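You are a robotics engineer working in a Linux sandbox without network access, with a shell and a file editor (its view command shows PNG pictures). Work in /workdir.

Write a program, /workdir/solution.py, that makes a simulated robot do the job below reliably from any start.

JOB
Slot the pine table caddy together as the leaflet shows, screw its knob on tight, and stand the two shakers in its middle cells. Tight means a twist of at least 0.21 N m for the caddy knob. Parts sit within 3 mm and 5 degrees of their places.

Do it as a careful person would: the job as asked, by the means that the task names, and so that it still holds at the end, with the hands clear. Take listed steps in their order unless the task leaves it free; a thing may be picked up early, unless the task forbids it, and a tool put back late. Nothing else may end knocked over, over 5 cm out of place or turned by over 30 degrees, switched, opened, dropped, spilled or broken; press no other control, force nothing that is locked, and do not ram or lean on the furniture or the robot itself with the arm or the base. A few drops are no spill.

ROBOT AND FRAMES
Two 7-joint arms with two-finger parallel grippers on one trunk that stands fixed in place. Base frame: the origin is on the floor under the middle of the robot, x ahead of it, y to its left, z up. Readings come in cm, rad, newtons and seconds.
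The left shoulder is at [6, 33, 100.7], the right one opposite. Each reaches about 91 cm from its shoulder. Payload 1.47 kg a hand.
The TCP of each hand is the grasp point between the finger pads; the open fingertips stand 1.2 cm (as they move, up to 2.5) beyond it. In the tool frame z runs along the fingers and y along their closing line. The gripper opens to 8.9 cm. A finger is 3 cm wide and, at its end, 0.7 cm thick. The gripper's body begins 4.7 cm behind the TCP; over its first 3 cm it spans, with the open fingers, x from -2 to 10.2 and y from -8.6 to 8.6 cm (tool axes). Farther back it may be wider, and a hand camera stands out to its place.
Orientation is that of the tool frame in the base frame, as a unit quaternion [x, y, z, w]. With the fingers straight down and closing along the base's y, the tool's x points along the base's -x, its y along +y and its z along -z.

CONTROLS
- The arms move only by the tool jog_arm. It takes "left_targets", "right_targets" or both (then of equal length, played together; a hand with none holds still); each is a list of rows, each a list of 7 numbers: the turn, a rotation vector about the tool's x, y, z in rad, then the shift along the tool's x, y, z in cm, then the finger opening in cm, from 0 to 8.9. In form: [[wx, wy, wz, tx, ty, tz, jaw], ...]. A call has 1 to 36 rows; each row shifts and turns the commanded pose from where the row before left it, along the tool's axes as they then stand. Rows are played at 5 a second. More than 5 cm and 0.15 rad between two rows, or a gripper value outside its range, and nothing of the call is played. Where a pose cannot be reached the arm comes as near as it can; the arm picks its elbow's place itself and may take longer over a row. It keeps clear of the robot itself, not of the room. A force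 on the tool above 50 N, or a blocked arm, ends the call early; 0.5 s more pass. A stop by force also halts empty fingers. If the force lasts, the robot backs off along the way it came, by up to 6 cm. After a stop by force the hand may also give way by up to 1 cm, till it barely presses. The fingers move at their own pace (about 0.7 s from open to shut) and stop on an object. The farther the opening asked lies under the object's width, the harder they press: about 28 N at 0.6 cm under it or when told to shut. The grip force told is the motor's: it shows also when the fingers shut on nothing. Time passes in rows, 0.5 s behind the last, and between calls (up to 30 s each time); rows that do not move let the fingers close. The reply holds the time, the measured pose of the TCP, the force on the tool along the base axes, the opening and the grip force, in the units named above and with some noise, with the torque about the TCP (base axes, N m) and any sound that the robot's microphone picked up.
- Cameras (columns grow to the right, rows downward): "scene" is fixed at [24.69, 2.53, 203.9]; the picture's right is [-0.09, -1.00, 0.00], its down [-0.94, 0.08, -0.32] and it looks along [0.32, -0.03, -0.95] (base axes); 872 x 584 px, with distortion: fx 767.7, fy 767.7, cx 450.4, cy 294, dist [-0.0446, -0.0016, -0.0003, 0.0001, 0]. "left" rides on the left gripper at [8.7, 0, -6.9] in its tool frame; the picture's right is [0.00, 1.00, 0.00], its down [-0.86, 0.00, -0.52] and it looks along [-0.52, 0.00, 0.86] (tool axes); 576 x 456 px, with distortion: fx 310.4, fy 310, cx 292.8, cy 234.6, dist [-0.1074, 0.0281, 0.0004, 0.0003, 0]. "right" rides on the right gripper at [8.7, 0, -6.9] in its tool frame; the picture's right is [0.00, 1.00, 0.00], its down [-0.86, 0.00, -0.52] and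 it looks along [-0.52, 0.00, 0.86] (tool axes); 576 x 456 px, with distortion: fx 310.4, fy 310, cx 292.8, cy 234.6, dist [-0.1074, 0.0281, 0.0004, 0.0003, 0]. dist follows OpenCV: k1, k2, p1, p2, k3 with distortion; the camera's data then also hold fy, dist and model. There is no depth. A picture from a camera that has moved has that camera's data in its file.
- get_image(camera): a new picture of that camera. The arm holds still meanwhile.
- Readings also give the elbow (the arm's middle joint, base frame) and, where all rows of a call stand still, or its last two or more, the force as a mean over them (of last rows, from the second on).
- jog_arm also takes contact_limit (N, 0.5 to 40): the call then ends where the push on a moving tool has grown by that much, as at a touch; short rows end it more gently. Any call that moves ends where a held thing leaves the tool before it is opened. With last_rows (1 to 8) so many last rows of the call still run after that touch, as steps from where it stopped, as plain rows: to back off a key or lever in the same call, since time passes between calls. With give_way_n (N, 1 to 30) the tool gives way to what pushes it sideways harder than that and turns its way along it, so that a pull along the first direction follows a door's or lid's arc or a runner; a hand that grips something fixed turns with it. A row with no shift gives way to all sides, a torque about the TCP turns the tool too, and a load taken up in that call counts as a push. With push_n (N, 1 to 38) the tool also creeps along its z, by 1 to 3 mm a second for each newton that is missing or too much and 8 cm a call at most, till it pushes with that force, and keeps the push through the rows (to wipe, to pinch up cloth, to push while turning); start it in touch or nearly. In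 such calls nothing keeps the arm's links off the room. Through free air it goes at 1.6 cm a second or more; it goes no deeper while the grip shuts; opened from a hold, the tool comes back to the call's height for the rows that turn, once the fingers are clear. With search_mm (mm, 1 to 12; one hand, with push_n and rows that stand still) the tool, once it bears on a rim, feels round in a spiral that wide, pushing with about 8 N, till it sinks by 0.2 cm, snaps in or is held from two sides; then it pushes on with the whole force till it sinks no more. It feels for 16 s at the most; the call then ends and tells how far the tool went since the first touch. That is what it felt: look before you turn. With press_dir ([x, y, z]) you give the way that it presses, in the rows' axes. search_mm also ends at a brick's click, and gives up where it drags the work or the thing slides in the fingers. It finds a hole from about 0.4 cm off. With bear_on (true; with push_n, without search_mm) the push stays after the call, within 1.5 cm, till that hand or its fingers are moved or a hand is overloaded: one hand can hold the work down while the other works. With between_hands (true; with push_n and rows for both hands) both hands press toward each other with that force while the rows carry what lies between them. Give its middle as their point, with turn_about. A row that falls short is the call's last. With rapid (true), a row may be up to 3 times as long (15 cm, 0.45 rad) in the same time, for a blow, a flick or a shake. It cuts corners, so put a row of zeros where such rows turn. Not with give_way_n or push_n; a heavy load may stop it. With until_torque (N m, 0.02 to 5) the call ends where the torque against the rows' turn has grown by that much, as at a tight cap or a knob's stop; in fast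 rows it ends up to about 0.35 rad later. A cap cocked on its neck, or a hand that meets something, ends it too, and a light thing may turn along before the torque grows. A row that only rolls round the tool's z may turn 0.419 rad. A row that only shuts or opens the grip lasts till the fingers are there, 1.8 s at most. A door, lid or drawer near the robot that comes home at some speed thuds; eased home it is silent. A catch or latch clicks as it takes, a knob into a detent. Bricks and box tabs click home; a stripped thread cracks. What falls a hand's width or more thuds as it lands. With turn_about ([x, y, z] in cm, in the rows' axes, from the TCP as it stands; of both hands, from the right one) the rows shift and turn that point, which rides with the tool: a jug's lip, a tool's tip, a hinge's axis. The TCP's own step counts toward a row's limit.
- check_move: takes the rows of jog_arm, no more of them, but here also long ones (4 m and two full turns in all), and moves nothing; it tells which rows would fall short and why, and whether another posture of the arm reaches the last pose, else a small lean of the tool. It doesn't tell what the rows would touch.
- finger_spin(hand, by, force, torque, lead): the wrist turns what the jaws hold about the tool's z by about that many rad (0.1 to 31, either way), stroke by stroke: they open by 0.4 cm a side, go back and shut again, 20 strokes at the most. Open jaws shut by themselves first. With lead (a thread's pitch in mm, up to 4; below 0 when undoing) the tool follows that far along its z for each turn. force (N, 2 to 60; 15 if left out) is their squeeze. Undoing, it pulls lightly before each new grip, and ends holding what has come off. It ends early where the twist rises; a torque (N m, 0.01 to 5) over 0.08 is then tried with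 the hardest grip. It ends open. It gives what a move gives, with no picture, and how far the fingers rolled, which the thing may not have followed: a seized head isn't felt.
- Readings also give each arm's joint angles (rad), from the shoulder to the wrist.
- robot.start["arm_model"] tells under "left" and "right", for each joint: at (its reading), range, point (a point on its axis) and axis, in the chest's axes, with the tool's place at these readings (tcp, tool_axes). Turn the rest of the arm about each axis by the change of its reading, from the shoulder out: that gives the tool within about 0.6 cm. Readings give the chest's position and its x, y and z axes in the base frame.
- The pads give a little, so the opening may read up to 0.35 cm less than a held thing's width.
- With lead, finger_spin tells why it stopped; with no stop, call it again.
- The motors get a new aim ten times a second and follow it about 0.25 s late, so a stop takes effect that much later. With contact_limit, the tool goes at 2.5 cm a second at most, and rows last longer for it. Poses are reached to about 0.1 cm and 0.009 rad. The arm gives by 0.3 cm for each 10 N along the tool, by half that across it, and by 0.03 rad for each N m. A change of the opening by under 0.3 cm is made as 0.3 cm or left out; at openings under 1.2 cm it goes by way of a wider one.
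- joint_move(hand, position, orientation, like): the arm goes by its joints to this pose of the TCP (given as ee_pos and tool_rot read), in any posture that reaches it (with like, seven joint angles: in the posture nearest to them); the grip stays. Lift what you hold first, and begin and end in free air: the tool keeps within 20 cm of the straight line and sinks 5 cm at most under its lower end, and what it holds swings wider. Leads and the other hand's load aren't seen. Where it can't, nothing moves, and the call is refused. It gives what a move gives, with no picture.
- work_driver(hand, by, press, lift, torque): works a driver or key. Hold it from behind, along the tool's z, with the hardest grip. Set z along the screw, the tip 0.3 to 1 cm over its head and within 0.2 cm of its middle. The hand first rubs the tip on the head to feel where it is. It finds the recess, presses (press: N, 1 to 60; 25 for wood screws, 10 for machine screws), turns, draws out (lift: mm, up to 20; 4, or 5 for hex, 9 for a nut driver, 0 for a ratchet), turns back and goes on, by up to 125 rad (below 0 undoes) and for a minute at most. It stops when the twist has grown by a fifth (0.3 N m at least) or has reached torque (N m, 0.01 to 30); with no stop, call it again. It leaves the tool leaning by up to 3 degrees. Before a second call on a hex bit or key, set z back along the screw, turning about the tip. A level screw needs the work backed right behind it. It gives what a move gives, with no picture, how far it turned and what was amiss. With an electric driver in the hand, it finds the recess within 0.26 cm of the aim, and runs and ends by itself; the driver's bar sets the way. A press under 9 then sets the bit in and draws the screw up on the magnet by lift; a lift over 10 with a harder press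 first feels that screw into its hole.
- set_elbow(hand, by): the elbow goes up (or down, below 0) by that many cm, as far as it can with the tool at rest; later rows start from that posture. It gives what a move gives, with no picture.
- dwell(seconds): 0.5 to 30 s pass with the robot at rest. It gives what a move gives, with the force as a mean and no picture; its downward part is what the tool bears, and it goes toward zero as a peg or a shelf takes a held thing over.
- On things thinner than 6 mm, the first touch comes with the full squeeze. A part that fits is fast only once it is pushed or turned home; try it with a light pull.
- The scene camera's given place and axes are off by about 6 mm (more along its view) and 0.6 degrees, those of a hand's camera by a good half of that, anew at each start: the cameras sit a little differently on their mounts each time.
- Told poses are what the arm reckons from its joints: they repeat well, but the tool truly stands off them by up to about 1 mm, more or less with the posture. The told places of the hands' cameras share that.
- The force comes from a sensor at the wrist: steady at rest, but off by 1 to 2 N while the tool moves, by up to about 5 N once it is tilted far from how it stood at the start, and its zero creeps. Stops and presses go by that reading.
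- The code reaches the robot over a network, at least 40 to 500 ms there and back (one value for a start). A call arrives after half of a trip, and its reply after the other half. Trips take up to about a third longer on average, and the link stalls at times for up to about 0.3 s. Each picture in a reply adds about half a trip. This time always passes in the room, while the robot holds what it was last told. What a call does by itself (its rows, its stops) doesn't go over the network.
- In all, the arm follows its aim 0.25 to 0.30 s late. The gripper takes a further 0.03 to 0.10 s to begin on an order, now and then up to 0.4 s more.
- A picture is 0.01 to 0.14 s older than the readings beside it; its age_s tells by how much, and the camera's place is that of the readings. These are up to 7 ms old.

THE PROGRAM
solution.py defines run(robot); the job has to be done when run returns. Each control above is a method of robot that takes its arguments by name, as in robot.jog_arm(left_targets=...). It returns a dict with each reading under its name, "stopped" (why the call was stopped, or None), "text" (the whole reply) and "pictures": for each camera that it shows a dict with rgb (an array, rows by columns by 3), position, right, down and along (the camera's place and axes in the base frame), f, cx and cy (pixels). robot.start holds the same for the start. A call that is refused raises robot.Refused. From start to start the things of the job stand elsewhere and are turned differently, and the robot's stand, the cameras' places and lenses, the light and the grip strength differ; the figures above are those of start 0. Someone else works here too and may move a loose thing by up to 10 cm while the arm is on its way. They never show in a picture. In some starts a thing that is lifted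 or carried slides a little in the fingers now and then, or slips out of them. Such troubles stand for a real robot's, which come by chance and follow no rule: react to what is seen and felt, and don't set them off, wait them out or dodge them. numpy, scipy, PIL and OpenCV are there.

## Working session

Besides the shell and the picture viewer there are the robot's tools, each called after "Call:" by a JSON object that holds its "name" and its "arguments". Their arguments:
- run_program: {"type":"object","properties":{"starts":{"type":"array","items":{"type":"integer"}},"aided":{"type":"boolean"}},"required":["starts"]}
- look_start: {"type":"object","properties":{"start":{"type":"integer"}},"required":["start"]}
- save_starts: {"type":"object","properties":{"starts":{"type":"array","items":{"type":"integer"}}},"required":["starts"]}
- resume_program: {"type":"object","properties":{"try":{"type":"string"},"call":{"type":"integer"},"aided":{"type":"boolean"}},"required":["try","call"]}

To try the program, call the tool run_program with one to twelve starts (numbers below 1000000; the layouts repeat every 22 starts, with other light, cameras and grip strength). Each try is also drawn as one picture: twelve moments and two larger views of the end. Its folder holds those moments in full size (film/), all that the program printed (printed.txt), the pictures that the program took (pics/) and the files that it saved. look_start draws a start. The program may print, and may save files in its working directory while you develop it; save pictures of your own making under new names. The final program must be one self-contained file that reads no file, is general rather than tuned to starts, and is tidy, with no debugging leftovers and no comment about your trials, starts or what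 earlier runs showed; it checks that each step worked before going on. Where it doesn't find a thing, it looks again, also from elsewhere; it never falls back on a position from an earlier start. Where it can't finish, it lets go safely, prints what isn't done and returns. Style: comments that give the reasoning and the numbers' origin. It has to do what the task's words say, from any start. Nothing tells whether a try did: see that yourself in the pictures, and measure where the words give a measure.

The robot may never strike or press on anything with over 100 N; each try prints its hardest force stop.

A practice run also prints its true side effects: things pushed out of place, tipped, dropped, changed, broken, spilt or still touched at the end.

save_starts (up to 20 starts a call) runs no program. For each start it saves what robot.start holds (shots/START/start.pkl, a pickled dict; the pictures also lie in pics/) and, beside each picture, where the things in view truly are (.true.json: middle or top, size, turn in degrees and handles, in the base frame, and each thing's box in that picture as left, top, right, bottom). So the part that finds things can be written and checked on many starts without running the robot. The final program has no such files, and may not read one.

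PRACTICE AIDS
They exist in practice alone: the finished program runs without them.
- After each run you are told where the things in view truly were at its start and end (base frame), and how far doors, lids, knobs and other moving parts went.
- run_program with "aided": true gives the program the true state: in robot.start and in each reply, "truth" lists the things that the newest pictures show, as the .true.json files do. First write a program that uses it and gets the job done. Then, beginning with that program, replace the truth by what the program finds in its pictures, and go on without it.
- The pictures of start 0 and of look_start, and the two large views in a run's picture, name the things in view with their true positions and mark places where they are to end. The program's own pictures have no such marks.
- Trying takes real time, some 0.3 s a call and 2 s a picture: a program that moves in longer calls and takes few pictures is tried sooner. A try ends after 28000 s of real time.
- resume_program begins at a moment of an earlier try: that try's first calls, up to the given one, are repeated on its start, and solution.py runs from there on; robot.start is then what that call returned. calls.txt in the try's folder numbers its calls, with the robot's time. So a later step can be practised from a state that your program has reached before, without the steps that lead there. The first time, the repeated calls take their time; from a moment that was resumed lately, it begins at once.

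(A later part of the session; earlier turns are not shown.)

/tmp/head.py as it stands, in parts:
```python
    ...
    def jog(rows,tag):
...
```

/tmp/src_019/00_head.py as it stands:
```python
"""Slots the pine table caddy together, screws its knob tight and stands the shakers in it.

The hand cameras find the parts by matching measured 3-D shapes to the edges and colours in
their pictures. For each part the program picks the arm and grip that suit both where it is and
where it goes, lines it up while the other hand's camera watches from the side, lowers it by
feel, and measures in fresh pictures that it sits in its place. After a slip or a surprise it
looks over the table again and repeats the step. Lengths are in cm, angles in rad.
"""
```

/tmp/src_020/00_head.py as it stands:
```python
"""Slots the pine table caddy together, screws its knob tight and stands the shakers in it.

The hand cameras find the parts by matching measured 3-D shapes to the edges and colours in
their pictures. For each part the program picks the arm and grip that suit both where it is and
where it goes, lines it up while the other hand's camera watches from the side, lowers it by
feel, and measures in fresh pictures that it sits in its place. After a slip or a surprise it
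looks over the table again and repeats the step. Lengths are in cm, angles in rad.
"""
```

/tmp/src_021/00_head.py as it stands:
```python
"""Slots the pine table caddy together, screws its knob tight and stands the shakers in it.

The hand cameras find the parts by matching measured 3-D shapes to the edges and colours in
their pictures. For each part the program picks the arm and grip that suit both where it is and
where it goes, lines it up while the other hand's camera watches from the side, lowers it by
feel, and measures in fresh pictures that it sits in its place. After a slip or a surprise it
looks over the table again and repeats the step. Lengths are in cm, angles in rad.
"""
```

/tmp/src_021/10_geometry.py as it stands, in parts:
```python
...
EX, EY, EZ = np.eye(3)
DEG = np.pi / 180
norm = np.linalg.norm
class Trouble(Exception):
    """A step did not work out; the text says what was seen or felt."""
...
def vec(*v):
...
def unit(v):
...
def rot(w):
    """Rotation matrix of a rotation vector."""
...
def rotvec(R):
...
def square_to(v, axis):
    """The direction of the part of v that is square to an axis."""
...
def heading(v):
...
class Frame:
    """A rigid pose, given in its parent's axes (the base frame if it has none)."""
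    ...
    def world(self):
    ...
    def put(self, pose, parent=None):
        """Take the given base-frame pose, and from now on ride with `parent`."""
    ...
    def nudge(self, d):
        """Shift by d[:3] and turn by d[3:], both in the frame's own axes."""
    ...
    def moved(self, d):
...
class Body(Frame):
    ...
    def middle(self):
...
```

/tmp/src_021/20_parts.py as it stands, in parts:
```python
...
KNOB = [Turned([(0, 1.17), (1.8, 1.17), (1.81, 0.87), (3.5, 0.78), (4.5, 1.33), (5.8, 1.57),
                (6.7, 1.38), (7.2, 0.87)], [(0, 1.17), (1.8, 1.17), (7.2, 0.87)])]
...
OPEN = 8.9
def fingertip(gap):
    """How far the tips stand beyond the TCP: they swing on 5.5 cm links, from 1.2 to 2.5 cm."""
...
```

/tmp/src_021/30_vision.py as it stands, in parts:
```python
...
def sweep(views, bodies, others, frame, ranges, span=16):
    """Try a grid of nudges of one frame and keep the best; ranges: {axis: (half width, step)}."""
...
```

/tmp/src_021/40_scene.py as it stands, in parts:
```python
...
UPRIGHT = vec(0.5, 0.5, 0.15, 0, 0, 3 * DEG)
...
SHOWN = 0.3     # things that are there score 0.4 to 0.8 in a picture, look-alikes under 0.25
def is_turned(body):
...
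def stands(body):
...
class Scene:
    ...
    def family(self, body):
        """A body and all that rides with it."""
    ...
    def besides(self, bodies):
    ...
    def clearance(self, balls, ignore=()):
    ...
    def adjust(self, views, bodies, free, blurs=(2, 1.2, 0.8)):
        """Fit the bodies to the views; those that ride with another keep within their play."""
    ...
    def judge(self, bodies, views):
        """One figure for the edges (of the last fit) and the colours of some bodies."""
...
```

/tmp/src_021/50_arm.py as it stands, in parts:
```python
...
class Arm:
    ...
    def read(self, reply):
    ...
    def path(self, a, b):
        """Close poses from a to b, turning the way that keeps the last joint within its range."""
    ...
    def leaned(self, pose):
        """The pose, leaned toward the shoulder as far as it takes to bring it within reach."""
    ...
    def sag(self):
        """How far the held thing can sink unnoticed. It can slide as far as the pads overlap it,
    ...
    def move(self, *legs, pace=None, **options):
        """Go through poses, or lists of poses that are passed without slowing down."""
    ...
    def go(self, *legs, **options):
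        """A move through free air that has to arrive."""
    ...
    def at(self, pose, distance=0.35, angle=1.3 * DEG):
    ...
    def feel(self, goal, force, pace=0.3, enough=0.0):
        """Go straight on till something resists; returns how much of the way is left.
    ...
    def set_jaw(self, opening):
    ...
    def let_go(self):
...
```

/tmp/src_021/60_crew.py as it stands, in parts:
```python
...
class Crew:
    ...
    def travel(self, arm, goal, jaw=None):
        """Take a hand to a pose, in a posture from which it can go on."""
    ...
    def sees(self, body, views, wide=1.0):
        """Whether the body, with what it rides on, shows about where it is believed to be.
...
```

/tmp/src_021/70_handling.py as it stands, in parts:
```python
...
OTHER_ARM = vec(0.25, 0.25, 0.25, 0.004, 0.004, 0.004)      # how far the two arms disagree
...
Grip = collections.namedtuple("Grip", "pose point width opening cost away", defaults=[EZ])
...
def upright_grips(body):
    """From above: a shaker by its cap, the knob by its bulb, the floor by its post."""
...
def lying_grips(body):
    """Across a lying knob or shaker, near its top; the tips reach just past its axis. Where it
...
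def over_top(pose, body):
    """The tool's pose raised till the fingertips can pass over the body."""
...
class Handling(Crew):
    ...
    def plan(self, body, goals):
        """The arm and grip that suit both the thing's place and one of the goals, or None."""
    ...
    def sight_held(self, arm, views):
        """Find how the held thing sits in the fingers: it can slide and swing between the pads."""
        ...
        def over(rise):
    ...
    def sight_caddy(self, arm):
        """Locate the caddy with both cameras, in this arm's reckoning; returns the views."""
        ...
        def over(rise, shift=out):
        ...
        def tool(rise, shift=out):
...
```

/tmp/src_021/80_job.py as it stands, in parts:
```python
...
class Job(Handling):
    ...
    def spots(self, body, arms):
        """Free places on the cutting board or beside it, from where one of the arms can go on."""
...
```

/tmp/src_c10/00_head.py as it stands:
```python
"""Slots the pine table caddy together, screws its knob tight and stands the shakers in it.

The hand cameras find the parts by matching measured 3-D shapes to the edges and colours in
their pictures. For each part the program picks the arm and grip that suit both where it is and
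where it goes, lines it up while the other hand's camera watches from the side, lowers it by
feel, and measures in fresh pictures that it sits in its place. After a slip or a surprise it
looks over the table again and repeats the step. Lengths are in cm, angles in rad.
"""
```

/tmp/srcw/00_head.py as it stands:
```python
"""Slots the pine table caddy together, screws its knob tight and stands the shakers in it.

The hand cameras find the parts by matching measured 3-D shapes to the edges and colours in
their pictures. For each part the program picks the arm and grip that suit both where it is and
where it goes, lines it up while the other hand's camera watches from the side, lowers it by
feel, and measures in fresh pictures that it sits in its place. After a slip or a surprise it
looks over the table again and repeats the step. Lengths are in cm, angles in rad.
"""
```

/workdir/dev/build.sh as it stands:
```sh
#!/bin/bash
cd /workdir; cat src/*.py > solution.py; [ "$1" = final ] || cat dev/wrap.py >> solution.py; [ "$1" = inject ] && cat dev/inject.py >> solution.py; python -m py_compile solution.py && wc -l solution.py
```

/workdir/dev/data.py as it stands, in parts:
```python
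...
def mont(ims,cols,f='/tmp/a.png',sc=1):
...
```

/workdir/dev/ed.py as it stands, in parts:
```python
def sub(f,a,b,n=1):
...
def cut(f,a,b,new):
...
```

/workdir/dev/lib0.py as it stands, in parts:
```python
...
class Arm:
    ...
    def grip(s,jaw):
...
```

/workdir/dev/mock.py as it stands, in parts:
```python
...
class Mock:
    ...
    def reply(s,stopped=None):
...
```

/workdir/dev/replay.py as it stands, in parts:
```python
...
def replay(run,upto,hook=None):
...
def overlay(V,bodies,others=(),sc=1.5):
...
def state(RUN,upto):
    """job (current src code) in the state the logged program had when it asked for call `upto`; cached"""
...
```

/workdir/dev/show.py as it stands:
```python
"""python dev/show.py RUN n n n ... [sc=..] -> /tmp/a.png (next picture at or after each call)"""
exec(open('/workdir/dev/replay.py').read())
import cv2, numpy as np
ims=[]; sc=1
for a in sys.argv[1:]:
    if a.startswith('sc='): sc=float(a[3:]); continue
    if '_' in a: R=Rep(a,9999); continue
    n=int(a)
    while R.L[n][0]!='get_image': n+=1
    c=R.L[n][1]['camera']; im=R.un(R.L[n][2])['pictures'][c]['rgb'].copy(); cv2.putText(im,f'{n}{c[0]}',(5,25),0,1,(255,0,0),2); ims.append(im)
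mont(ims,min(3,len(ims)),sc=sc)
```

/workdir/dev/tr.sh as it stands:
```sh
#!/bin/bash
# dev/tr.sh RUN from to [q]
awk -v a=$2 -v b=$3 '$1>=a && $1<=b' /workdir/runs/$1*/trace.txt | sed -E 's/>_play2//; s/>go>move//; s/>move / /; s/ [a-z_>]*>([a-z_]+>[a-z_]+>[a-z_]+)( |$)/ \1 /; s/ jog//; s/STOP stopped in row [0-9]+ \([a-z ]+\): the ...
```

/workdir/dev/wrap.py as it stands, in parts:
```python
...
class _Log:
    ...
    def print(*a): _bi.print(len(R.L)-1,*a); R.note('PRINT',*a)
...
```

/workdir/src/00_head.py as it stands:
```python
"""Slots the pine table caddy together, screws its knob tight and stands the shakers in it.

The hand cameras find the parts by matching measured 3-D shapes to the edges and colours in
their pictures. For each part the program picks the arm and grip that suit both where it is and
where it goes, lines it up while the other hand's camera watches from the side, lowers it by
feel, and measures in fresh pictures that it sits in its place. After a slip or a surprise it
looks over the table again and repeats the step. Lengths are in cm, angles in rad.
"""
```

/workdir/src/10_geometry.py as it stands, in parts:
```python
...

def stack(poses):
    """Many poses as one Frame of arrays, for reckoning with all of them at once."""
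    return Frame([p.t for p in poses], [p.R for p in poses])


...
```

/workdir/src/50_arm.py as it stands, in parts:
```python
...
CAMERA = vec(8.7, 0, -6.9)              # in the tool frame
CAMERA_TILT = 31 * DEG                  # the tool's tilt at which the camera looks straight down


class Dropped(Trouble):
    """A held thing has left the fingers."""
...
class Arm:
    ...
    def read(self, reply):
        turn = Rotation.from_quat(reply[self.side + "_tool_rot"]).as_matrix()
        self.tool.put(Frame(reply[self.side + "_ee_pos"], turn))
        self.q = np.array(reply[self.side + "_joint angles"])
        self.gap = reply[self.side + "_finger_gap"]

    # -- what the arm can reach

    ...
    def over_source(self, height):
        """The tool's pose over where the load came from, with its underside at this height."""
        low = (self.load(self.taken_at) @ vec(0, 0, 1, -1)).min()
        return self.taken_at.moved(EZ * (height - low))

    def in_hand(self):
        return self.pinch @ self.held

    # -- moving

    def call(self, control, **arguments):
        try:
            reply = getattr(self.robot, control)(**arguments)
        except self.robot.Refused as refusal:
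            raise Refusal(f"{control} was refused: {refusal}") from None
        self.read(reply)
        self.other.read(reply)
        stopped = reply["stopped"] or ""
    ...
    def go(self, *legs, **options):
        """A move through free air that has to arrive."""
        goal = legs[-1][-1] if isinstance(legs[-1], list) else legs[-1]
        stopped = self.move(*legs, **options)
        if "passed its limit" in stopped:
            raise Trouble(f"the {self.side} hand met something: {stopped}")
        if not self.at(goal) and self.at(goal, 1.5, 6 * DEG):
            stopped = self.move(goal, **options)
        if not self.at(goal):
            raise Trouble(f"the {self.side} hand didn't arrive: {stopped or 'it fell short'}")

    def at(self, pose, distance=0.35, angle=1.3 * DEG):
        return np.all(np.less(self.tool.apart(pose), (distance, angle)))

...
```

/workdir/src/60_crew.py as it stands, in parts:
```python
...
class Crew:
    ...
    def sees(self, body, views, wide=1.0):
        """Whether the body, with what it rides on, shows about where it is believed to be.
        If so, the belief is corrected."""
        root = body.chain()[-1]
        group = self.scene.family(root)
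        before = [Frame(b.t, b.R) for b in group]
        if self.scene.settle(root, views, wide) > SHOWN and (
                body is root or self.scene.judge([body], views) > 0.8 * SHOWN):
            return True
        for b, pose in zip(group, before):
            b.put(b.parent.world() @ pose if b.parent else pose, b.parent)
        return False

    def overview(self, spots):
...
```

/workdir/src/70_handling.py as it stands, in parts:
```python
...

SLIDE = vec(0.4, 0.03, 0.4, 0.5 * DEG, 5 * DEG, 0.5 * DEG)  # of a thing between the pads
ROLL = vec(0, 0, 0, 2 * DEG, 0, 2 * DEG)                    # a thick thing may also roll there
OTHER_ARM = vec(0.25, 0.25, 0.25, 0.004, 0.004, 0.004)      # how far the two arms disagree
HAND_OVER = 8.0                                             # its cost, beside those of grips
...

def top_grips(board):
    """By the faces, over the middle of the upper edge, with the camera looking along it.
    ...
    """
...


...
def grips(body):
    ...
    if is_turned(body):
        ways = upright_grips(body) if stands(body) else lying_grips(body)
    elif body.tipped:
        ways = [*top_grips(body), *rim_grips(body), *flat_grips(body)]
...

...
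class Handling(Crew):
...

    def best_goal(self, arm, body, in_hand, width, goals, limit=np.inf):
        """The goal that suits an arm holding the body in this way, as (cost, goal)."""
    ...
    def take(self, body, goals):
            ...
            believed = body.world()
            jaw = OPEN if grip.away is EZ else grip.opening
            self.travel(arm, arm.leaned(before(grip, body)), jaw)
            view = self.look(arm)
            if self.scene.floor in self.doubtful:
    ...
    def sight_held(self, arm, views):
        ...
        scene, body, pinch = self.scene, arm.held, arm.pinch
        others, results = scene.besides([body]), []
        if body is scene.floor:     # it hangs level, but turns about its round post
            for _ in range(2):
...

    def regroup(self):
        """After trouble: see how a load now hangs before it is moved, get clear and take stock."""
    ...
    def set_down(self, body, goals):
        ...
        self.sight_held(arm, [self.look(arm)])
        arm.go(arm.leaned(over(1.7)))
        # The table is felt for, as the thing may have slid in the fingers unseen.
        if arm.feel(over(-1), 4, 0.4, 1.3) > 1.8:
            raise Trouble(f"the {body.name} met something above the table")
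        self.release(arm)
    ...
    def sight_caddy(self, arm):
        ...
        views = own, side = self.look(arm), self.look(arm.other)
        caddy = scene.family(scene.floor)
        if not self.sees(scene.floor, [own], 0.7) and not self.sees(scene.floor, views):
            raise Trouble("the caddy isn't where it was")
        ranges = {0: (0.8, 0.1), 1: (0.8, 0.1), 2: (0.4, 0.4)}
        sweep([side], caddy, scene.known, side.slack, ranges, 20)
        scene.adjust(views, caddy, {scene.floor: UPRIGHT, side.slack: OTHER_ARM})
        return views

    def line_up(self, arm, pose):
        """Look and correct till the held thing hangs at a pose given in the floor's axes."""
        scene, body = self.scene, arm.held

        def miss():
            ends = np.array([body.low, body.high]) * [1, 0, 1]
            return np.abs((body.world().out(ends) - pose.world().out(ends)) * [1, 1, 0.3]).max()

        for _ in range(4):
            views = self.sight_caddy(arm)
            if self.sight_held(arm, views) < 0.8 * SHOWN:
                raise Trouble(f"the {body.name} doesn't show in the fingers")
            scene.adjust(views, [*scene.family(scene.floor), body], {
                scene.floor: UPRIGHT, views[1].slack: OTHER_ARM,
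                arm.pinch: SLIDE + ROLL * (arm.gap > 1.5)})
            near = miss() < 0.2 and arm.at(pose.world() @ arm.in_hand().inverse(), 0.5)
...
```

Call:
{"name": "resume_program", "arguments": {"try": "021_start101", "call": 413, "aided": true}}

```text
start 101: the program ran to its end; ended at 857 s after 15 calls; force stops 0; side effects: none; picture: runs/023_start101/film.png
truly, at the start (base frame, cm): caddy floor middle [73.4, 9.3, 79.7], turned -91.0 degrees; side rail middle [68.9, 35.4, 78.0], turned -1.0 degrees; side rail middle [68.8, 29.4, 78.0], turned -1.0 degrees; cross board middle [73.5, -8.1, 78.2], turned -1.0 degrees; cross board middle [73.4, -13.3, 78.2], turned -1.0 degrees; cross board middle [73.3, -18.5, 78.2], turned -1.0 degrees; cross board middle [73.2, -23.7, 78.2], turned -1.0 degrees; middle rail middle [69.1, 41.4, 78.8], turned -1.0 degrees; salt shaker middle [58.0, 5.4, 79.5], turned 166.0 degrees; pepper shaker middle [57.7, -24.9, 79.5], turned 37.0 degrees; caddy knob middle [54.9, -3.8, 76.1], turned 107.0 degrees; short board rack middle [73.4, -15.9, 75.7], turned -91.0 degrees
truly, at the end (base frame, cm): caddy floor middle [61.2, 7.9, 79.7], turned -91.0 degrees; side rail middle [54.4, 8.1, 77.9], turned -91.0 degrees; side rail middle [68.0, 7.8, 77.9], turned -91.0 degrees; cross board middle [61.4, 18.1, 79.1], turned -1.0 degrees; cross board middle [61.2, 11.3, 79.1], turned -1.0 degrees; cross board middle [61.1, 4.5, 79.1], turned -1.0 degrees; cross board middle [60.9, -2.3, 79.1], turned -1.0 degrees; middle rail middle [61.2, 7.9, 79.7], turned -91.0 degrees; salt shaker middle [64.7, 8.1, 80.9], turned -174.0 degrees; pepper shaker middle [57.7, -24.9, 79.5], turned 37.0 degrees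; caddy knob middle [61.2, 7.9, 86.9], turned -93.0 degrees; green cutting board middle [68.4, 9.4, 74.1], turned -91.0 degrees; short board rack middle [73.4, -16.0, 75.7], turned -91.0 degrees; long board rack middle [68.9, 35.3, 75.7], turned -91.0 degrees; leaflet middle [101.2, 19.0, 86.8], turned -78.0 degrees
[64.8, 7.65, 86.18] 3.43 27.8
    [([64.7, 7.7, 80.9], 0, -174.0)]
open 3.00 848.6 [64.8, 7.65, 86.18] 3.43 17.4 [-0.7, -0.2, 0.0] [0.06, -0.11, 0.03]    [([64.7, 7.7, 80.9], 0, -174.0)]
open 3.35 850.2 [64.79, 7.65, 86.18] 3.43 3.6 [-0.5, -0.4, 0.0] [0.08, -0.07, 0.02]    [([64.7, 7.7, 80.9], 0, -174.0)]
open 3.70 851.8 [64.8, 7.66, 86.18] 3.73 0.6 [-0.3, -0.4, 0.2] [0.11, -0.06, 0.02]    [([64.7, 7.9, 80.9], 1, -174.0)]
open 4.05 853.4 [64.8, 7.66, 86.17] 4.05 0.3 [-0.5, -0.3, 0.1] [0.09, -0.08, 0.02]    [([64.7, 8.0, 80.9], 1, -174.0)]
open 4.40 854.4 [64.8, 7.66, 86.18] 4.43 0.0 [-0.4, -0.5, 0.1] [0.09, -0.06, 0.02]    [([64.7, 8.1, 80.9], 0, -174.0)]
open 5.00 855.7 [64.8, 7.66, 86.17] 5.05 0.1 [-0.3, -0.4, 0.1] [0.08, -0.05, 0.02]    [([64.7, 8.1, 80.9], 0, -174.0)]
open 5.80 856.9 [64.8, 7.66, 86.17] 5.83 0.0 [-0.1, -0.6, 0.0] [0.11, -0.02, 0.02]    [([64.7, 8.1, 80.9], 0, -174.0)]
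```

```bash
cd /workdir; cp /tmp/head.py solution.py; cat >> solution.py <<'E'
    jog([[0,0,0,0,0,0,3.75]],"open 3.75")
    for k in range(4): jog([[0,0,0,0,0,-0.25*(1+k),3.75]]*2,"rise")
    jog([[0,0,0,0,0,0,8.9]],"open")
E
```

```text
(no output)
```

Call:
{"name": "resume_program", "arguments": {"try": "021_start101", "call": 413, "aided": true}}

```text
start 101: the program ran to its end; ended at 856 s after 13 calls; force stops 0; side effects: none; picture: runs/024_start101/film.png
truly, at the start (base frame, cm): caddy floor middle [73.4, 9.3, 79.7], turned -91.0 degrees; side rail middle [68.9, 35.4, 78.0], turned -1.0 degrees; side rail middle [68.8, 29.4, 78.0], turned -1.0 degrees; cross board middle [73.5, -8.1, 78.2], turned -1.0 degrees; cross board middle [73.4, -13.3, 78.2], turned -1.0 degrees; cross board middle [73.3, -18.5, 78.2], turned -1.0 degrees; cross board middle [73.2, -23.7, 78.2], turned -1.0 degrees; middle rail middle [69.1, 41.4, 78.8], turned -1.0 degrees; salt shaker middle [58.0, 5.4, 79.5], turned 166.0 degrees; pepper shaker middle [57.7, -24.9, 79.5], turned 37.0 degrees; caddy knob middle [54.9, -3.8, 76.1], turned 107.0 degrees; short board rack middle [73.4, -15.9, 75.7], turned -91.0 degrees
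truly, at the end (base frame, cm): caddy floor middle [61.2, 7.9, 79.7], turned -91.0 degrees; side rail middle [54.4, 8.1, 77.9], turned -91.0 degrees; side rail middle [68.0, 7.8, 77.9], turned -91.0 degrees; cross board middle [61.4, 18.1, 79.1], turned -1.0 degrees; cross board middle [61.2, 11.3, 79.1], turned -1.0 degrees; cross board middle [61.1, 4.5, 79.1], turned -1.0 degrees; cross board middle [60.9, -2.3, 79.1], turned -1.0 degrees; middle rail middle [61.2, 7.9, 79.7], turned -91.0 degrees; salt shaker middle [64.7, 8.9, 80.9], turned -174.0 degrees; pepper shaker middle [57.7, -24.9, 79.5], turned 37.0 degrees; caddy knob middle [61.2, 7.9, 86.9], turned -93.0 degrees; green cutting board middle [68.4, 9.4, 74.1], turned -91.0 degrees; short board rack middle [73.4, -16.0, 75.7], turned -91.0 degrees; long board rack middle [68.9, 35.3, 75.7], turned -91.0 degrees; leaflet middle [101.2, 19.0, 86.8], turned -78.0 degrees
[64.8, 7.65, 86.18] 3.43 27.8
    [([64.7, 7.7, 80.9], 0, -174.0)]
open 3.75 849.1 [64.8, 7.66, 86.18] 3.75 0.3 [-0.5, -0.3, -0.2] [0.08, -0.07, 0.02]    [([64.7, 8.0, 81.0], 3, -174.0)]
rise 850.5 [64.78, 7.65, 86.61] 3.75 0.0 [-0.7, -0.5, -1.0] [0.04, -0.09, 0.02]    [([64.6, 8.3, 81.1], 8, -174.0)]
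rise 851.7 [64.81, 7.69, 87.71] 3.75 0.4 [-0.3, -0.1, 0.1] [0.07, -0.03, 0.01]    [([64.6, 8.4, 81.1], 7, -174.0)]
rise 853.0 [64.82, 7.76, 89.2] 3.75 0.0 [-0.5, -0.6, -0.4] [0.11, -0.08, 0.01]    [([64.7, 8.9, 80.9], 0, -174.0)]
rise 854.2 [64.82, 7.7, 91.13] 3.75 0.0 [-0.6, -0.5, -0.6] [0.08, -0.07, 0.02]    [([64.7, 8.9, 80.9], 0, -174.0)]
open 855.6 [64.82, 7.7, 91.12] 8.88 0.2 [-0.4, -0.8, -0.2] [0.11, -0.04, 0.02]    [([64.7, 8.9, 80.9], 0, -174.0)]
```

```bash
cd /workdir; dev/build.sh; dev/tr.sh 021_start90 88 113; python dev/show.py 021_start90 114 115 117 118 144 145 sc=0.8
```

```text
2970 solution.py
88 t189 pic l sight_caddy>look>look 
89 t189 pic r sight_caddy>look>look 
90 t191 l place_board>fit_in>line_up  p 68.8 8.5 81.9 g 0.8 
91 t193 l fit_in>lower>feel c5 p 68.9 8.5 81.0 g 0.8 STOPF
92 t195 l fit_in>lower>feel c5 p 68.8 8.5 81.0 g 0.8 STOPF
93 t197 l fit_in>lower>feel c12 p 68.8 8.5 81.0 g 0.8 STOPF
94 t199 l fit_in>lower>feel c12 p 69.0 8.5 81.0 g 0.8 
95 t201 l place_side_rail>place_board>fit_in  p 68.9 8.5 81.5 g 0.8 
96 t202 l place_side_rail>place_board>fit_in  p 69.0 8.5 82.4 g 0.8 
97 t202 pic l sight_caddy>look>look 
98 t202 pic r sight_caddy>look>look 
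99 t205 l place_board>fit_in>line_up  p 69.2 8.0 81.5 g 0.8 
100 t205 pic l sight_caddy>look>look 
101 t205 pic r sight_caddy>look>look 
102 t208 l place_board>fit_in>line_up  p 68.8 8.8 82.0 g 0.8 
103 t208 pic l sight_caddy>look>look 
104 t208 pic r sight_caddy>look>look 
105 t210 l place_board>fit_in>line_up  p 69.2 8.1 81.4 g 0.8 
106 t210 pic l sight_caddy>look>look 
107 t210 pic r sight_caddy>look>look 
108 t213 l place_board>fit_in>line_up  p 68.8 8.3 81.9 g 0.8 
109 t215 l fit_in>lower>feel c5 p 68.8 8.2 81.0 g 0.8 STOPF
110 t216 l fit_in>lower>feel c5 p 68.8 8.3 80.9 g 0.8 STOPF
111 t218 l fit_in>lower>feel c12 p 68.8 8.1 80.9 g 0.8 
112 t220 l place_side_rail>place_board>fit_in  p 68.7 8.3 81.7 g 0.8 
113 t221 l place_side_rail>place_board>fit_in  p 68.8 8.0 82.4 g 0.8 
```

View /tmp/a.png

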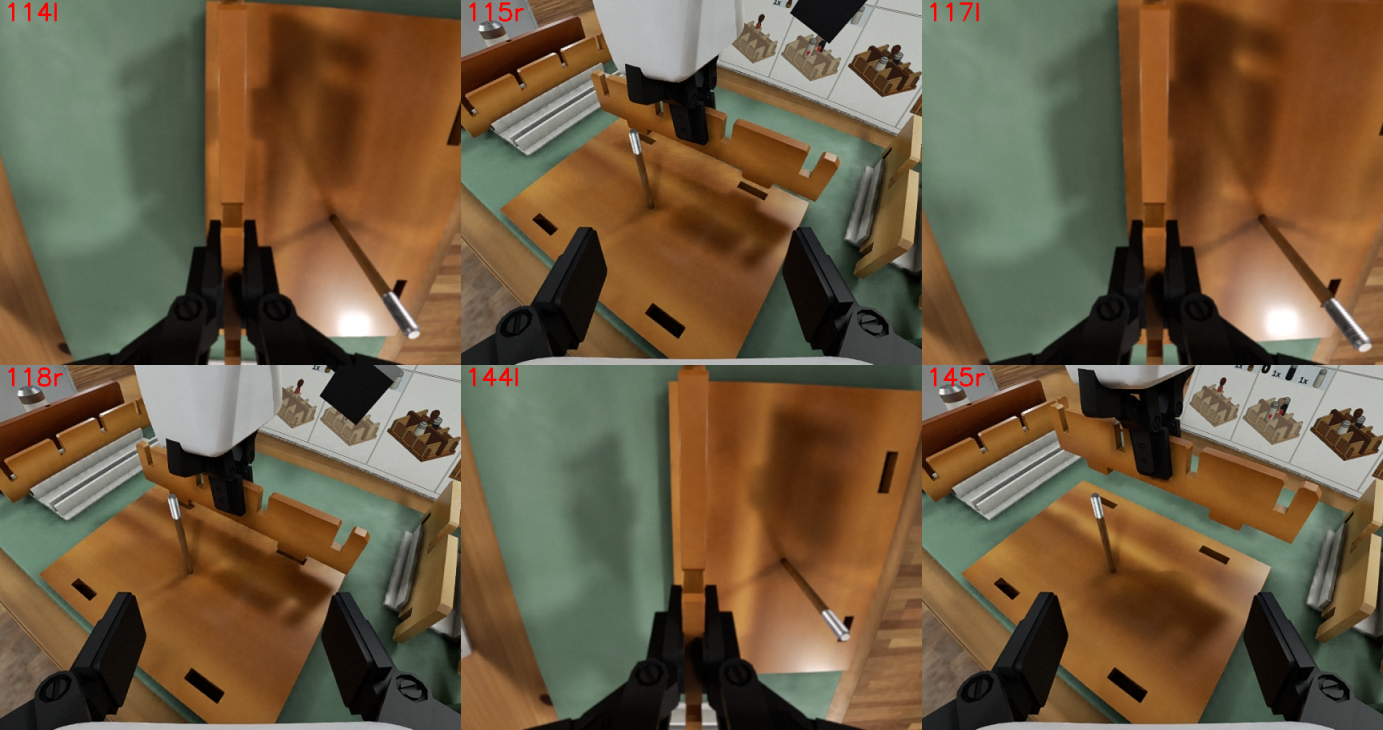

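```bash
cd /workdir; cat > /tmp/t.py <<'E'
exec(open('/workdir/dev/replay.py').read()); exec(open('/workdir/src/00_head.py').read())
ims=[]
for n in (114,117,120,123):
    job,R=state('021_start90',n); s=job.scene; arm=job.arms[0]; b=arm.held
    def st(tag,views=None): print(n,tag,'floor',s.floor.t,'yaw %.2f'%(heading(s.floor.R[:,0])/DEG),'pinch',arm.pinch.t,rotvec(arm.pinch.R)/DEG,'slack',views and views[1].slack.t,{k.name[:6]:(round(v[0],2),v[1]) for k,v in s.scores.items()})
    st('before'); views=job.sight_caddy(arm); st('caddy',views)
    sc=job.sight_held(arm,views); st('held %.2f'%sc,views)
    s.adjust(views,[*s.family(s.floor),b],{s.floor:UPRIGHT,views[1].slack:OTHER_ARM,arm.pinch:SLIDE}); st('joint',views)
    if n<120: ims+=[overlay(v,[s.floor,b],s.known,1.2) for v in views]
mont(ims,2)
E
python /tmp/t.py
```

```text
114 before floor [62.06  8.58 74.54] yaw 91.36 pinch [-0.46 -0.01  1.69] [-0.47  1.11 -0.33] slack None {}
114 caddy floor [62.22  8.37 74.7 ] yaw 89.23 pinch [-0.46 -0.01  1.69] [-0.47  1.11 -0.33] slack [-0.15 -0.03  0.04] {'caddy ': (np.float64(0.76), 480)}
114 held 0.73 floor [62.22  8.37 74.7 ] yaw 89.23 pinch [-0.    0.01  1.09] [ 0.54  0.74 -0.06] slack [-0.15 -0.03  0.04] {'side r': (np.float64(0.73), 357)}
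114 joint floor [62.23  8.37 74.7 ] yaw 89.20 pinch [0.01 0.01 1.06] [ 0.72  0.71 -0.04] slack [-0.15 -0.03  0.01] {'caddy ': (np.float64(0.78), 493), 'side r': (np.float64(0.74), 349)}
117 before floor [62.23  8.37 74.7 ] yaw 89.20 pinch [0.01 0.01 1.06] [ 0.72  0.71 -0.04] slack None {}
117 caddy floor [61.7   8.97 74.56] yaw 93.10 pinch [0.01 0.01 1.06] [ 0.72  0.71 -0.04] slack [-0.62  0.64 -0.53] {'caddy ': (np.float64(0.51), 433)}
117 held 0.45 floor [61.7   8.97 74.56] yaw 93.10 pinch [-0.25  0.05  1.64] [-1.18  1.09 -0.35] slack [-0.62  0.64 -0.53] {'side r': (np.float64(0.12), 195)}
117 joint floor [61.84  8.81 74.87] yaw 91.93 pinch [-0.22  0.04  1.38] [-0.92  1.06 -0.29] slack [-0.38  0.33 -0.42] {'caddy ': (np.float64(0.54), 429), 'side r': (np.float64(0.51), 390)}
120 before floor [61.84  8.81 74.87] yaw 91.93 pinch [-0.22  0.04  1.38] [-0.92  1.06 -0.29] slack None {}
120 caddy floor [62.24  8.39 74.65] yaw 89.28 pinch [-0.22  0.04  1.38] [-0.92  1.06 -0.29] slack [-0.15 -0.02  0.09] {'caddy ': (np.float64(0.75), 442)}
120 held 0.72 floor [62.24  8.39 74.65] yaw 89.28 pinch [-0.02  0.01  1.14] [ 0.39  0.69 -0.04] slack [-0.15 -0.02  0.09] {'side r': (np.float64(0.72), 364)}
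120 joint floor [62.24  8.38 74.66] yaw 89.24 pinch [0.   0.01 1.11] [ 0.57  0.71 -0.01] slack [-0.15 -0.06  0.07] {'caddy ': (np.float64(0.76), 441), 'side r': (np.float64(0.73), 350)}
123 before floor [62.24  8.38 74.66] yaw 89.24 pinch [0.   0.01 1.11] [ 0.57  0.71 -0.01] slack None {}
123 caddy floor [61.68  9.01 74.54] yaw 93.20 pinch [0.   0.01 1.11] [ 0.57  0.71 -0.01] slack [-0.64  0.66 -0.54] {'caddy ': (np.float64(0.51), 429)}
123 held 0.46 floor [61.68  9.01 74.54] yaw 93.20 pinch [-0.3   0.03  1.69] [-0.96  1.64 -0.22] slack [-0.64  0.66 -0.54] {'side r': (np.float64(0.1), 161)}
123 joint floor [61.81  8.86 74.84] yaw 91.95 pinch [-0.28  0.02  1.41] [-0.9   1.24 -0.3 ] slack [-0.46  0.33 -0.44] {'caddy ': (np.float64(0.54), 427), 'side r': (np.float64(0.49), 377)}
```

View /tmp/a.png

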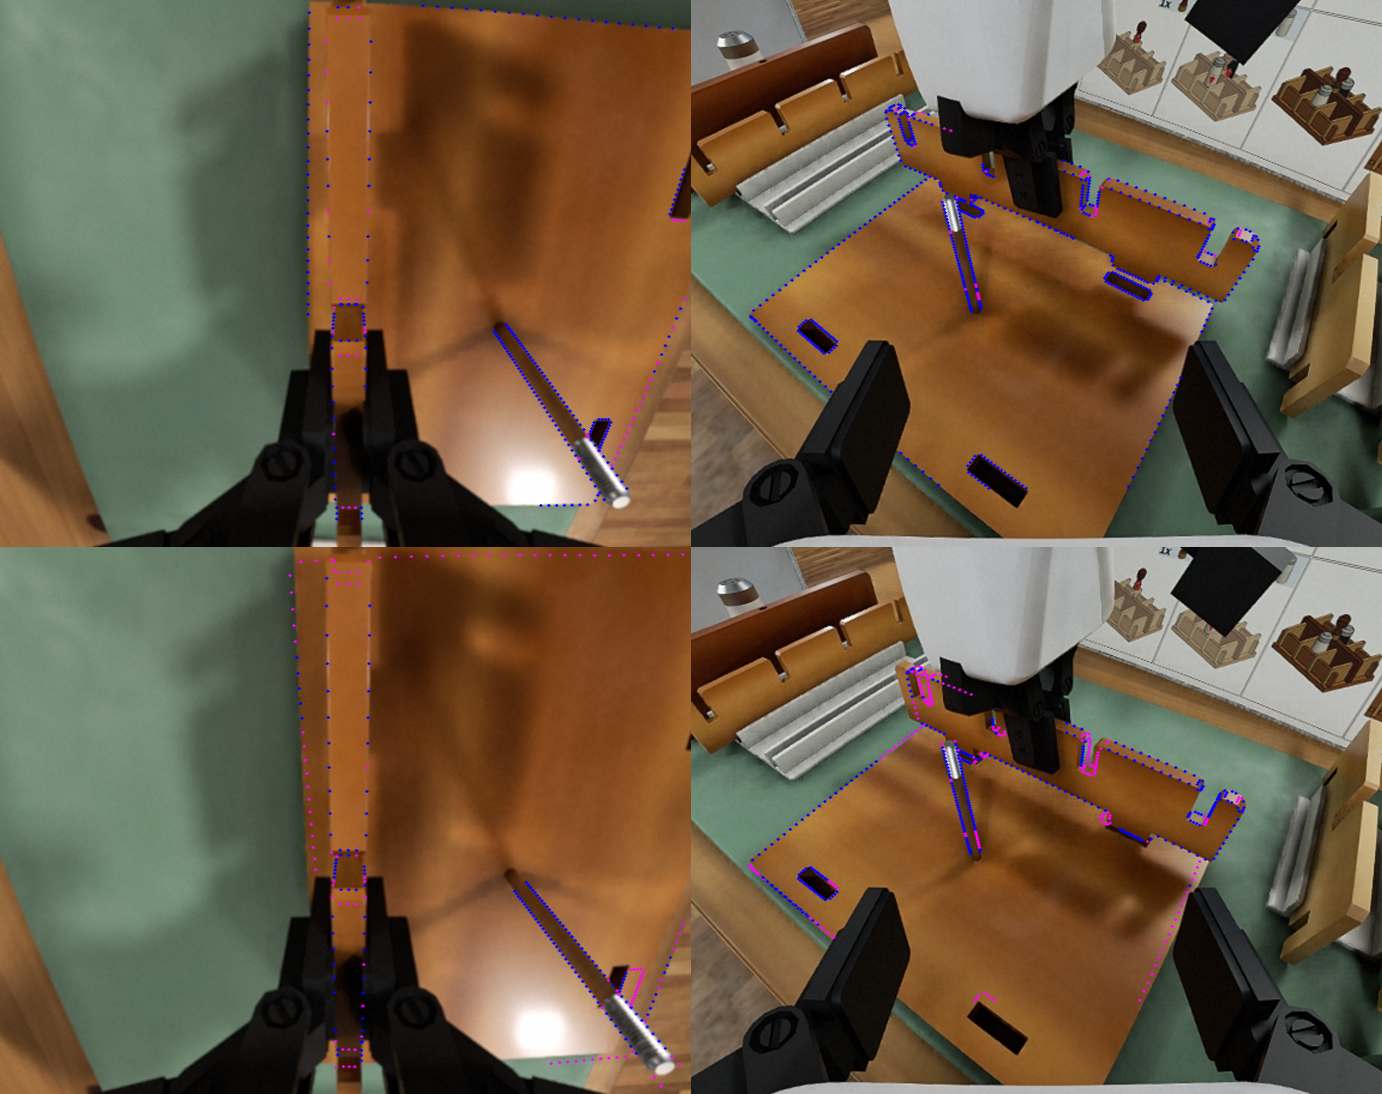

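```bash
cd /workdir; python - <<'E'
exec(open('dev/ed.py').read())
sub(G,'''def stack(poses):''','''def poses_of(frames):
    """The frames' poses as they are now, for `put_back`."""
    return [(frame, frame.t.copy(), frame.R.copy()) for frame in frames]


def put_back(poses):
    for frame, t, R in poses:
        frame.t, frame.R = t.copy(), R.copy()


def stack(poses):''')
sub(C,'''        group = self.scene.family(root)
        before = [Frame(b.t, b.R) for b in group]
''','''        believed = poses_of(self.scene.family(root))
''')
sub(C,'''        for b, pose in zip(group, before):
            b.put(b.parent.world() @ pose if b.parent else pose, b.parent)
        return False
''','''        put_back(believed)
        return False
''')
# --- arm
sub(A,'''CAMERA_TILT = 31 * DEG                  # the tool's tilt at which the camera looks straight down
''','''CAMERA_TILT = 31 * DEG                  # the tool's tilt at which the camera looks straight down
SLIDE = vec(0.4, 0.03, 0.4, 0.5 * DEG, 5 * DEG, 0.5 * DEG)  # of a thing between the pads
ROLL = vec(0, 0, 0, 2 * DEG, 0, 2 * DEG)                    # a thick thing may also roll there
''')
sub(H,'''SLIDE = vec(0.4, 0.03, 0.4, 0.5 * DEG, 5 * DEG, 0.5 * DEG)  # of a thing between the pads
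ROLL = vec(0, 0, 0, 2 * DEG, 0, 2 * DEG)                    # a thick thing may also roll there
''','')
sub(A,'''        self.gap = reply[self.side + "_finger_gap"]
''','''        self.gap = reply[self.side + "_finger_gap"]
        self.force = np.array(reply[self.side + "_wrist_force"])
''')
sub(A,'''    # -- moving
''','''    def leeway(self):
        """How far a fit may move the held thing between the pads, as standard deviations."""
        free = SLIDE + ROLL * (self.gap > 1.5)
        if is_turned(self.held):    # a turn about its own axis doesn't show
            free[3:] *= 1 - self.held.R[:, 2] ** 2
        return free

    # -- moving
''')
cut(A,'''        stopped = self.move(*legs, **options)
        if "passed its limit"''','''    def at(self''','''        for legs in (legs, [goal]):
            force = self.force
            stopped = self.move(*legs, **options)
            if self.at(goal) and "passed its limit" not in stopped:
                return
            push = self.force - force
            if norm(push) > 7:      # tilting the hand changes the reading by 5 N at most
                self.move(self.tool.moved(2 * unit(push)), pace=1)
            if norm(push) > 7 or "passed its limit" in stopped:
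                raise Trouble(f"the {self.side} hand met something")
            if not self.at(goal, 3, 6 * DEG):
                break
        raise Trouble(f"the {self.side} hand didn't arrive: {stopped or 'it fell short'}")

''')
# --- handling
sub(H,'''def top_grips(board):''','''def end_grips(knob):
    """From end to end, for a knob that lies too near something for a finger to get beside it."""
    axis, length = knob.world().R[:, 2], knob.high[2]
    for side, tilt, shift, reach in itertools.product(
            (1, -1), range(-40, 41, 10), (0, -0.6, 0.6), (0.9, 0.5)):
        z = rot(axis * tilt * DEG) @ square_to(-EZ, axis)
        R = np.array([np.cross(side * axis, z), side * axis, z]).T
        back = fingertip(length) - reach + abs(np.sin(tilt * DEG))      # aslant, a corner leads
        yield Grip(Frame(knob.middle() - R @ vec(shift, 0, back), R), knob.middle(), length, OPEN,
                   8 + abs(shift) - 2 * reach + 0.02 * abs(tilt), -z)


def top_grips(board):''')
sub(H,'''        ways = upright_grips(body) if stands(body) else lying_grips(body)
''','''        ways = upright_grips(body) if stands(body) else [
            *lying_grips(body), *(end_grips(body) if body.shapes is KNOB else [])]
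''')
sub(H,'''    def best_goal(self''','''    def risen(self, arm, pose):
        """The pose, raised till the fingers have room to open fully."""
        for _ in range(10):
            balls = np.vstack([arm.balls(pose, gap=gap) for gap in (3, 5, 7, OPEN)])
            if self.scene.clearance(balls) > 0.6:
                break
            pose = pose.moved(EZ)
        return pose

    def best_goal(self''')
sub(H,'''            jaw = OPEN if grip.away is EZ else grip.opening
            self.travel(arm, arm.leaned(before(grip, body)), jaw)
''','''            if grip.away is EZ:
                self.travel(arm, arm.leaned(self.risen(arm, before(grip, body))), OPEN)
            else:
                self.travel(arm, arm.leaned(before(grip, body)), grip.opening)
''')
cut(H,'''        others, results = scene.besides([body]), []
''','''    def regroup''','''        others, believed, results = scene.besides([body]), poses_of([pinch, body]), []
        slants = [0] if body is scene.floor else (0, -12, 12, -24, 24, -36, 36, -48, 48)
        for slant, drop in itertools.product(slants, np.arange(0, min(arm.sag(), 3), 1.3)):
            put_back(believed)
            pinch.nudge(np.r_[-drop * pinch.world().R[2] * (1, 0, 1), EY * slant * DEG])
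            if body is scene.floor:     # it hangs level, but turns about its round post
                ranges = {2: (0.75, 0.15), 5: (8 * DEG, 0.5 * DEG)}
                for _ in range(2):
                    sweep(views, [body], others, body, ranges, 30)
                scene.adjust(views, [body], {body: vec(0.15, 0.15, 0.3, DEG, DEG, 5 * DEG)})
            else:
                if arm.gap > 4.2:   # what is held by its edges may have squared itself to the pads
                    sweep(views, [body], others, pinch, {2: (0.6, 0.2), 3: (14 * DEG, DEG)}, 24)
                ranges = {0: (1, 0.125), 2: (1, 0.125), 4: (6 * DEG, DEG)}
                sweep(views, [body], others, pinch, ranges, 24)
                scene.adjust(views, [body], {pinch: arm.leeway()})
            score = scene.scores[body][0] - 0.004 * abs(slant) - 0.02 * drop
            results.append((score, poses_of([pinch, body])))
            if score > 0.55:
                break
        score, best = max(results, key=lambda result: result[0])
        put_back(best if score > 0.8 * SHOWN else believed)
        return score

    def release(self, arm):
        """Open the fingers as far as there is room, and rise clear of the thing."""
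        body = arm.let_go()
        for room in (2.4, 1.8, 1.2):
            arm.jaw = min(round(arm.gap + room, 1), OPEN)
            if self.scene.clearance(arm.balls(gap=arm.jaw), [body]) > 0.4:
                break
        start = arm.tool.world()
        arm.move(arm.path(start, self.risen(arm, over_top(start, body))), pace=1.5)
        arm.set_jaw(OPEN)

    def let_go_of_all(self):
        """Open the hands that carry nothing, and lift them clear."""
        for arm in sorted(self.arms, key=lambda a: -a.tool.t[2]):
            if not arm.held and arm.jaw != OPEN:
                arm.jaw = max(arm.jaw, round(min(arm.gap + 1.5, OPEN), 1))
                above = self.risen(arm, arm.tool.moved(5.5 * EZ))
                arm.move(arm.path(arm.tool.world(), above), pace=2)
                arm.set_jaw(OPEN)

''')
sub(H,'''        arm.go(arm.leaned(over(1.7)))
        # The table is felt for, as the thing may have slid in the fingers unseen.
''','''        # The table is felt for, as the thing may have slid in the fingers unseen.
        arm.feel(arm.leaned(over(1.7)), 6, 0.5, 0.5)
''')
cut(H,'''        caddy = scene.family(scene.floor)
        if not self.sees(scene.floor, [own], 0.7)''','''    def line_up''','''        caddy = scene.family(scene.floor)
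        believed, results = poses_of([*caddy, side.slack]), []
        # From close by, the own camera may see too little of the caddy to find it by itself.
        for guides in ([own], [], views):
            put_back(believed)
            if not guides or self.sees(scene.floor, guides, 0.7):
                ranges = {0: (0.8, 0.1), 1: (0.8, 0.1), 2: (0.4, 0.4)}
                sweep([side], caddy, scene.known, side.slack, ranges, 20)
                scene.adjust(views, caddy, {scene.floor: UPRIGHT, side.slack: OTHER_ARM})
                results.append((scene.judge(caddy, views), poses_of([*caddy, side.slack])))
                if results[-1][0] > 0.7:
                    break
        score, best = max(results, key=lambda result: result[0])
        if score < SHOWN:
            put_back(believed)
            raise Trouble("the caddy isn't where it was")
        put_back(best)
        return views

''')
sub(H,'''                scene.floor: UPRIGHT, views[1].slack: OTHER_ARM,
                arm.pinch: SLIDE + ROLL * (arm.gap > 1.5)})''','''                scene.floor: UPRIGHT, views[1].slack: OTHER_ARM, arm.pinch: arm.leeway()})''')
E
sed -i 's/SLIDE})/arm.leeway()})/; s/mont(ims,2)//' /tmp/t.py; sed -i "s/arm.pinch:SLIDE/arm.pinch:arm.leeway()/" /tmp/t.py; python /tmp/t.py | grep joint
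cat > /tmp/t2.py <<'E'
exec(open('/workdir/dev/replay.py').read()); exec(open('/workdir/src/00_head.py').read())
job,R=state('021_start97',283); s=job.scene; b=s.knob
job.site.put(job.site.world(),s.floor)
print(b.middle(),b.R[:,2],b.tipped)
t0=time.time(); c=job.plan(b,job.spots(b,job.arms)); print(time.time()-t0, c and (c[0].side,c[1].pose.t,c[1].pose.R[:,2],c[1].width,c[1].cost))
E
python /tmp/t2.py
```

```text
114 joint floor [62.23  8.37 74.7 ] yaw 89.20 pinch [0.01 0.01 1.06] [ 0.72  0.71 -0.04] slack [-0.15 -0.03  0.01] {'caddy ': (np.float64(0.78), 493), 'side r': (np.float64(0.74), 349)}
117 joint floor [62.25  8.34 74.66] yaw 89.23 pinch [ 0.05 -0.    1.1 ] [ 0.76  0.54 -0.06] slack [-0.11 -0.01  0.06] {'caddy ': (np.float64(0.75), 418), 'side r': (np.float64(0.75), 375)}
120 joint floor [62.24  8.38 74.66] yaw 89.24 pinch [0.   0.01 1.11] [ 0.57  0.71 -0.01] slack [-0.15 -0.06  0.07] {'caddy ': (np.float64(0.76), 441), 'side r': (np.float64(0.73), 350)}
123 joint floor [62.26  8.35 74.67] yaw 89.19 pinch [ 0.01 -0.03  1.11] [0.72 0.74 0.04] slack [-0.12 -0.04  0.06] {'caddy ': (np.float64(0.75), 419), 'side r': (np.float64(0.75), 374)}
[59.24 -3.31 76.26] [0.98 0.2  0.08] False
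2.381410598754883 ('right', array([59.31, -4.15, 77.56]), array([ 0.04,  0.19, -0.98]), np.float64(7.2), 7.8)
```

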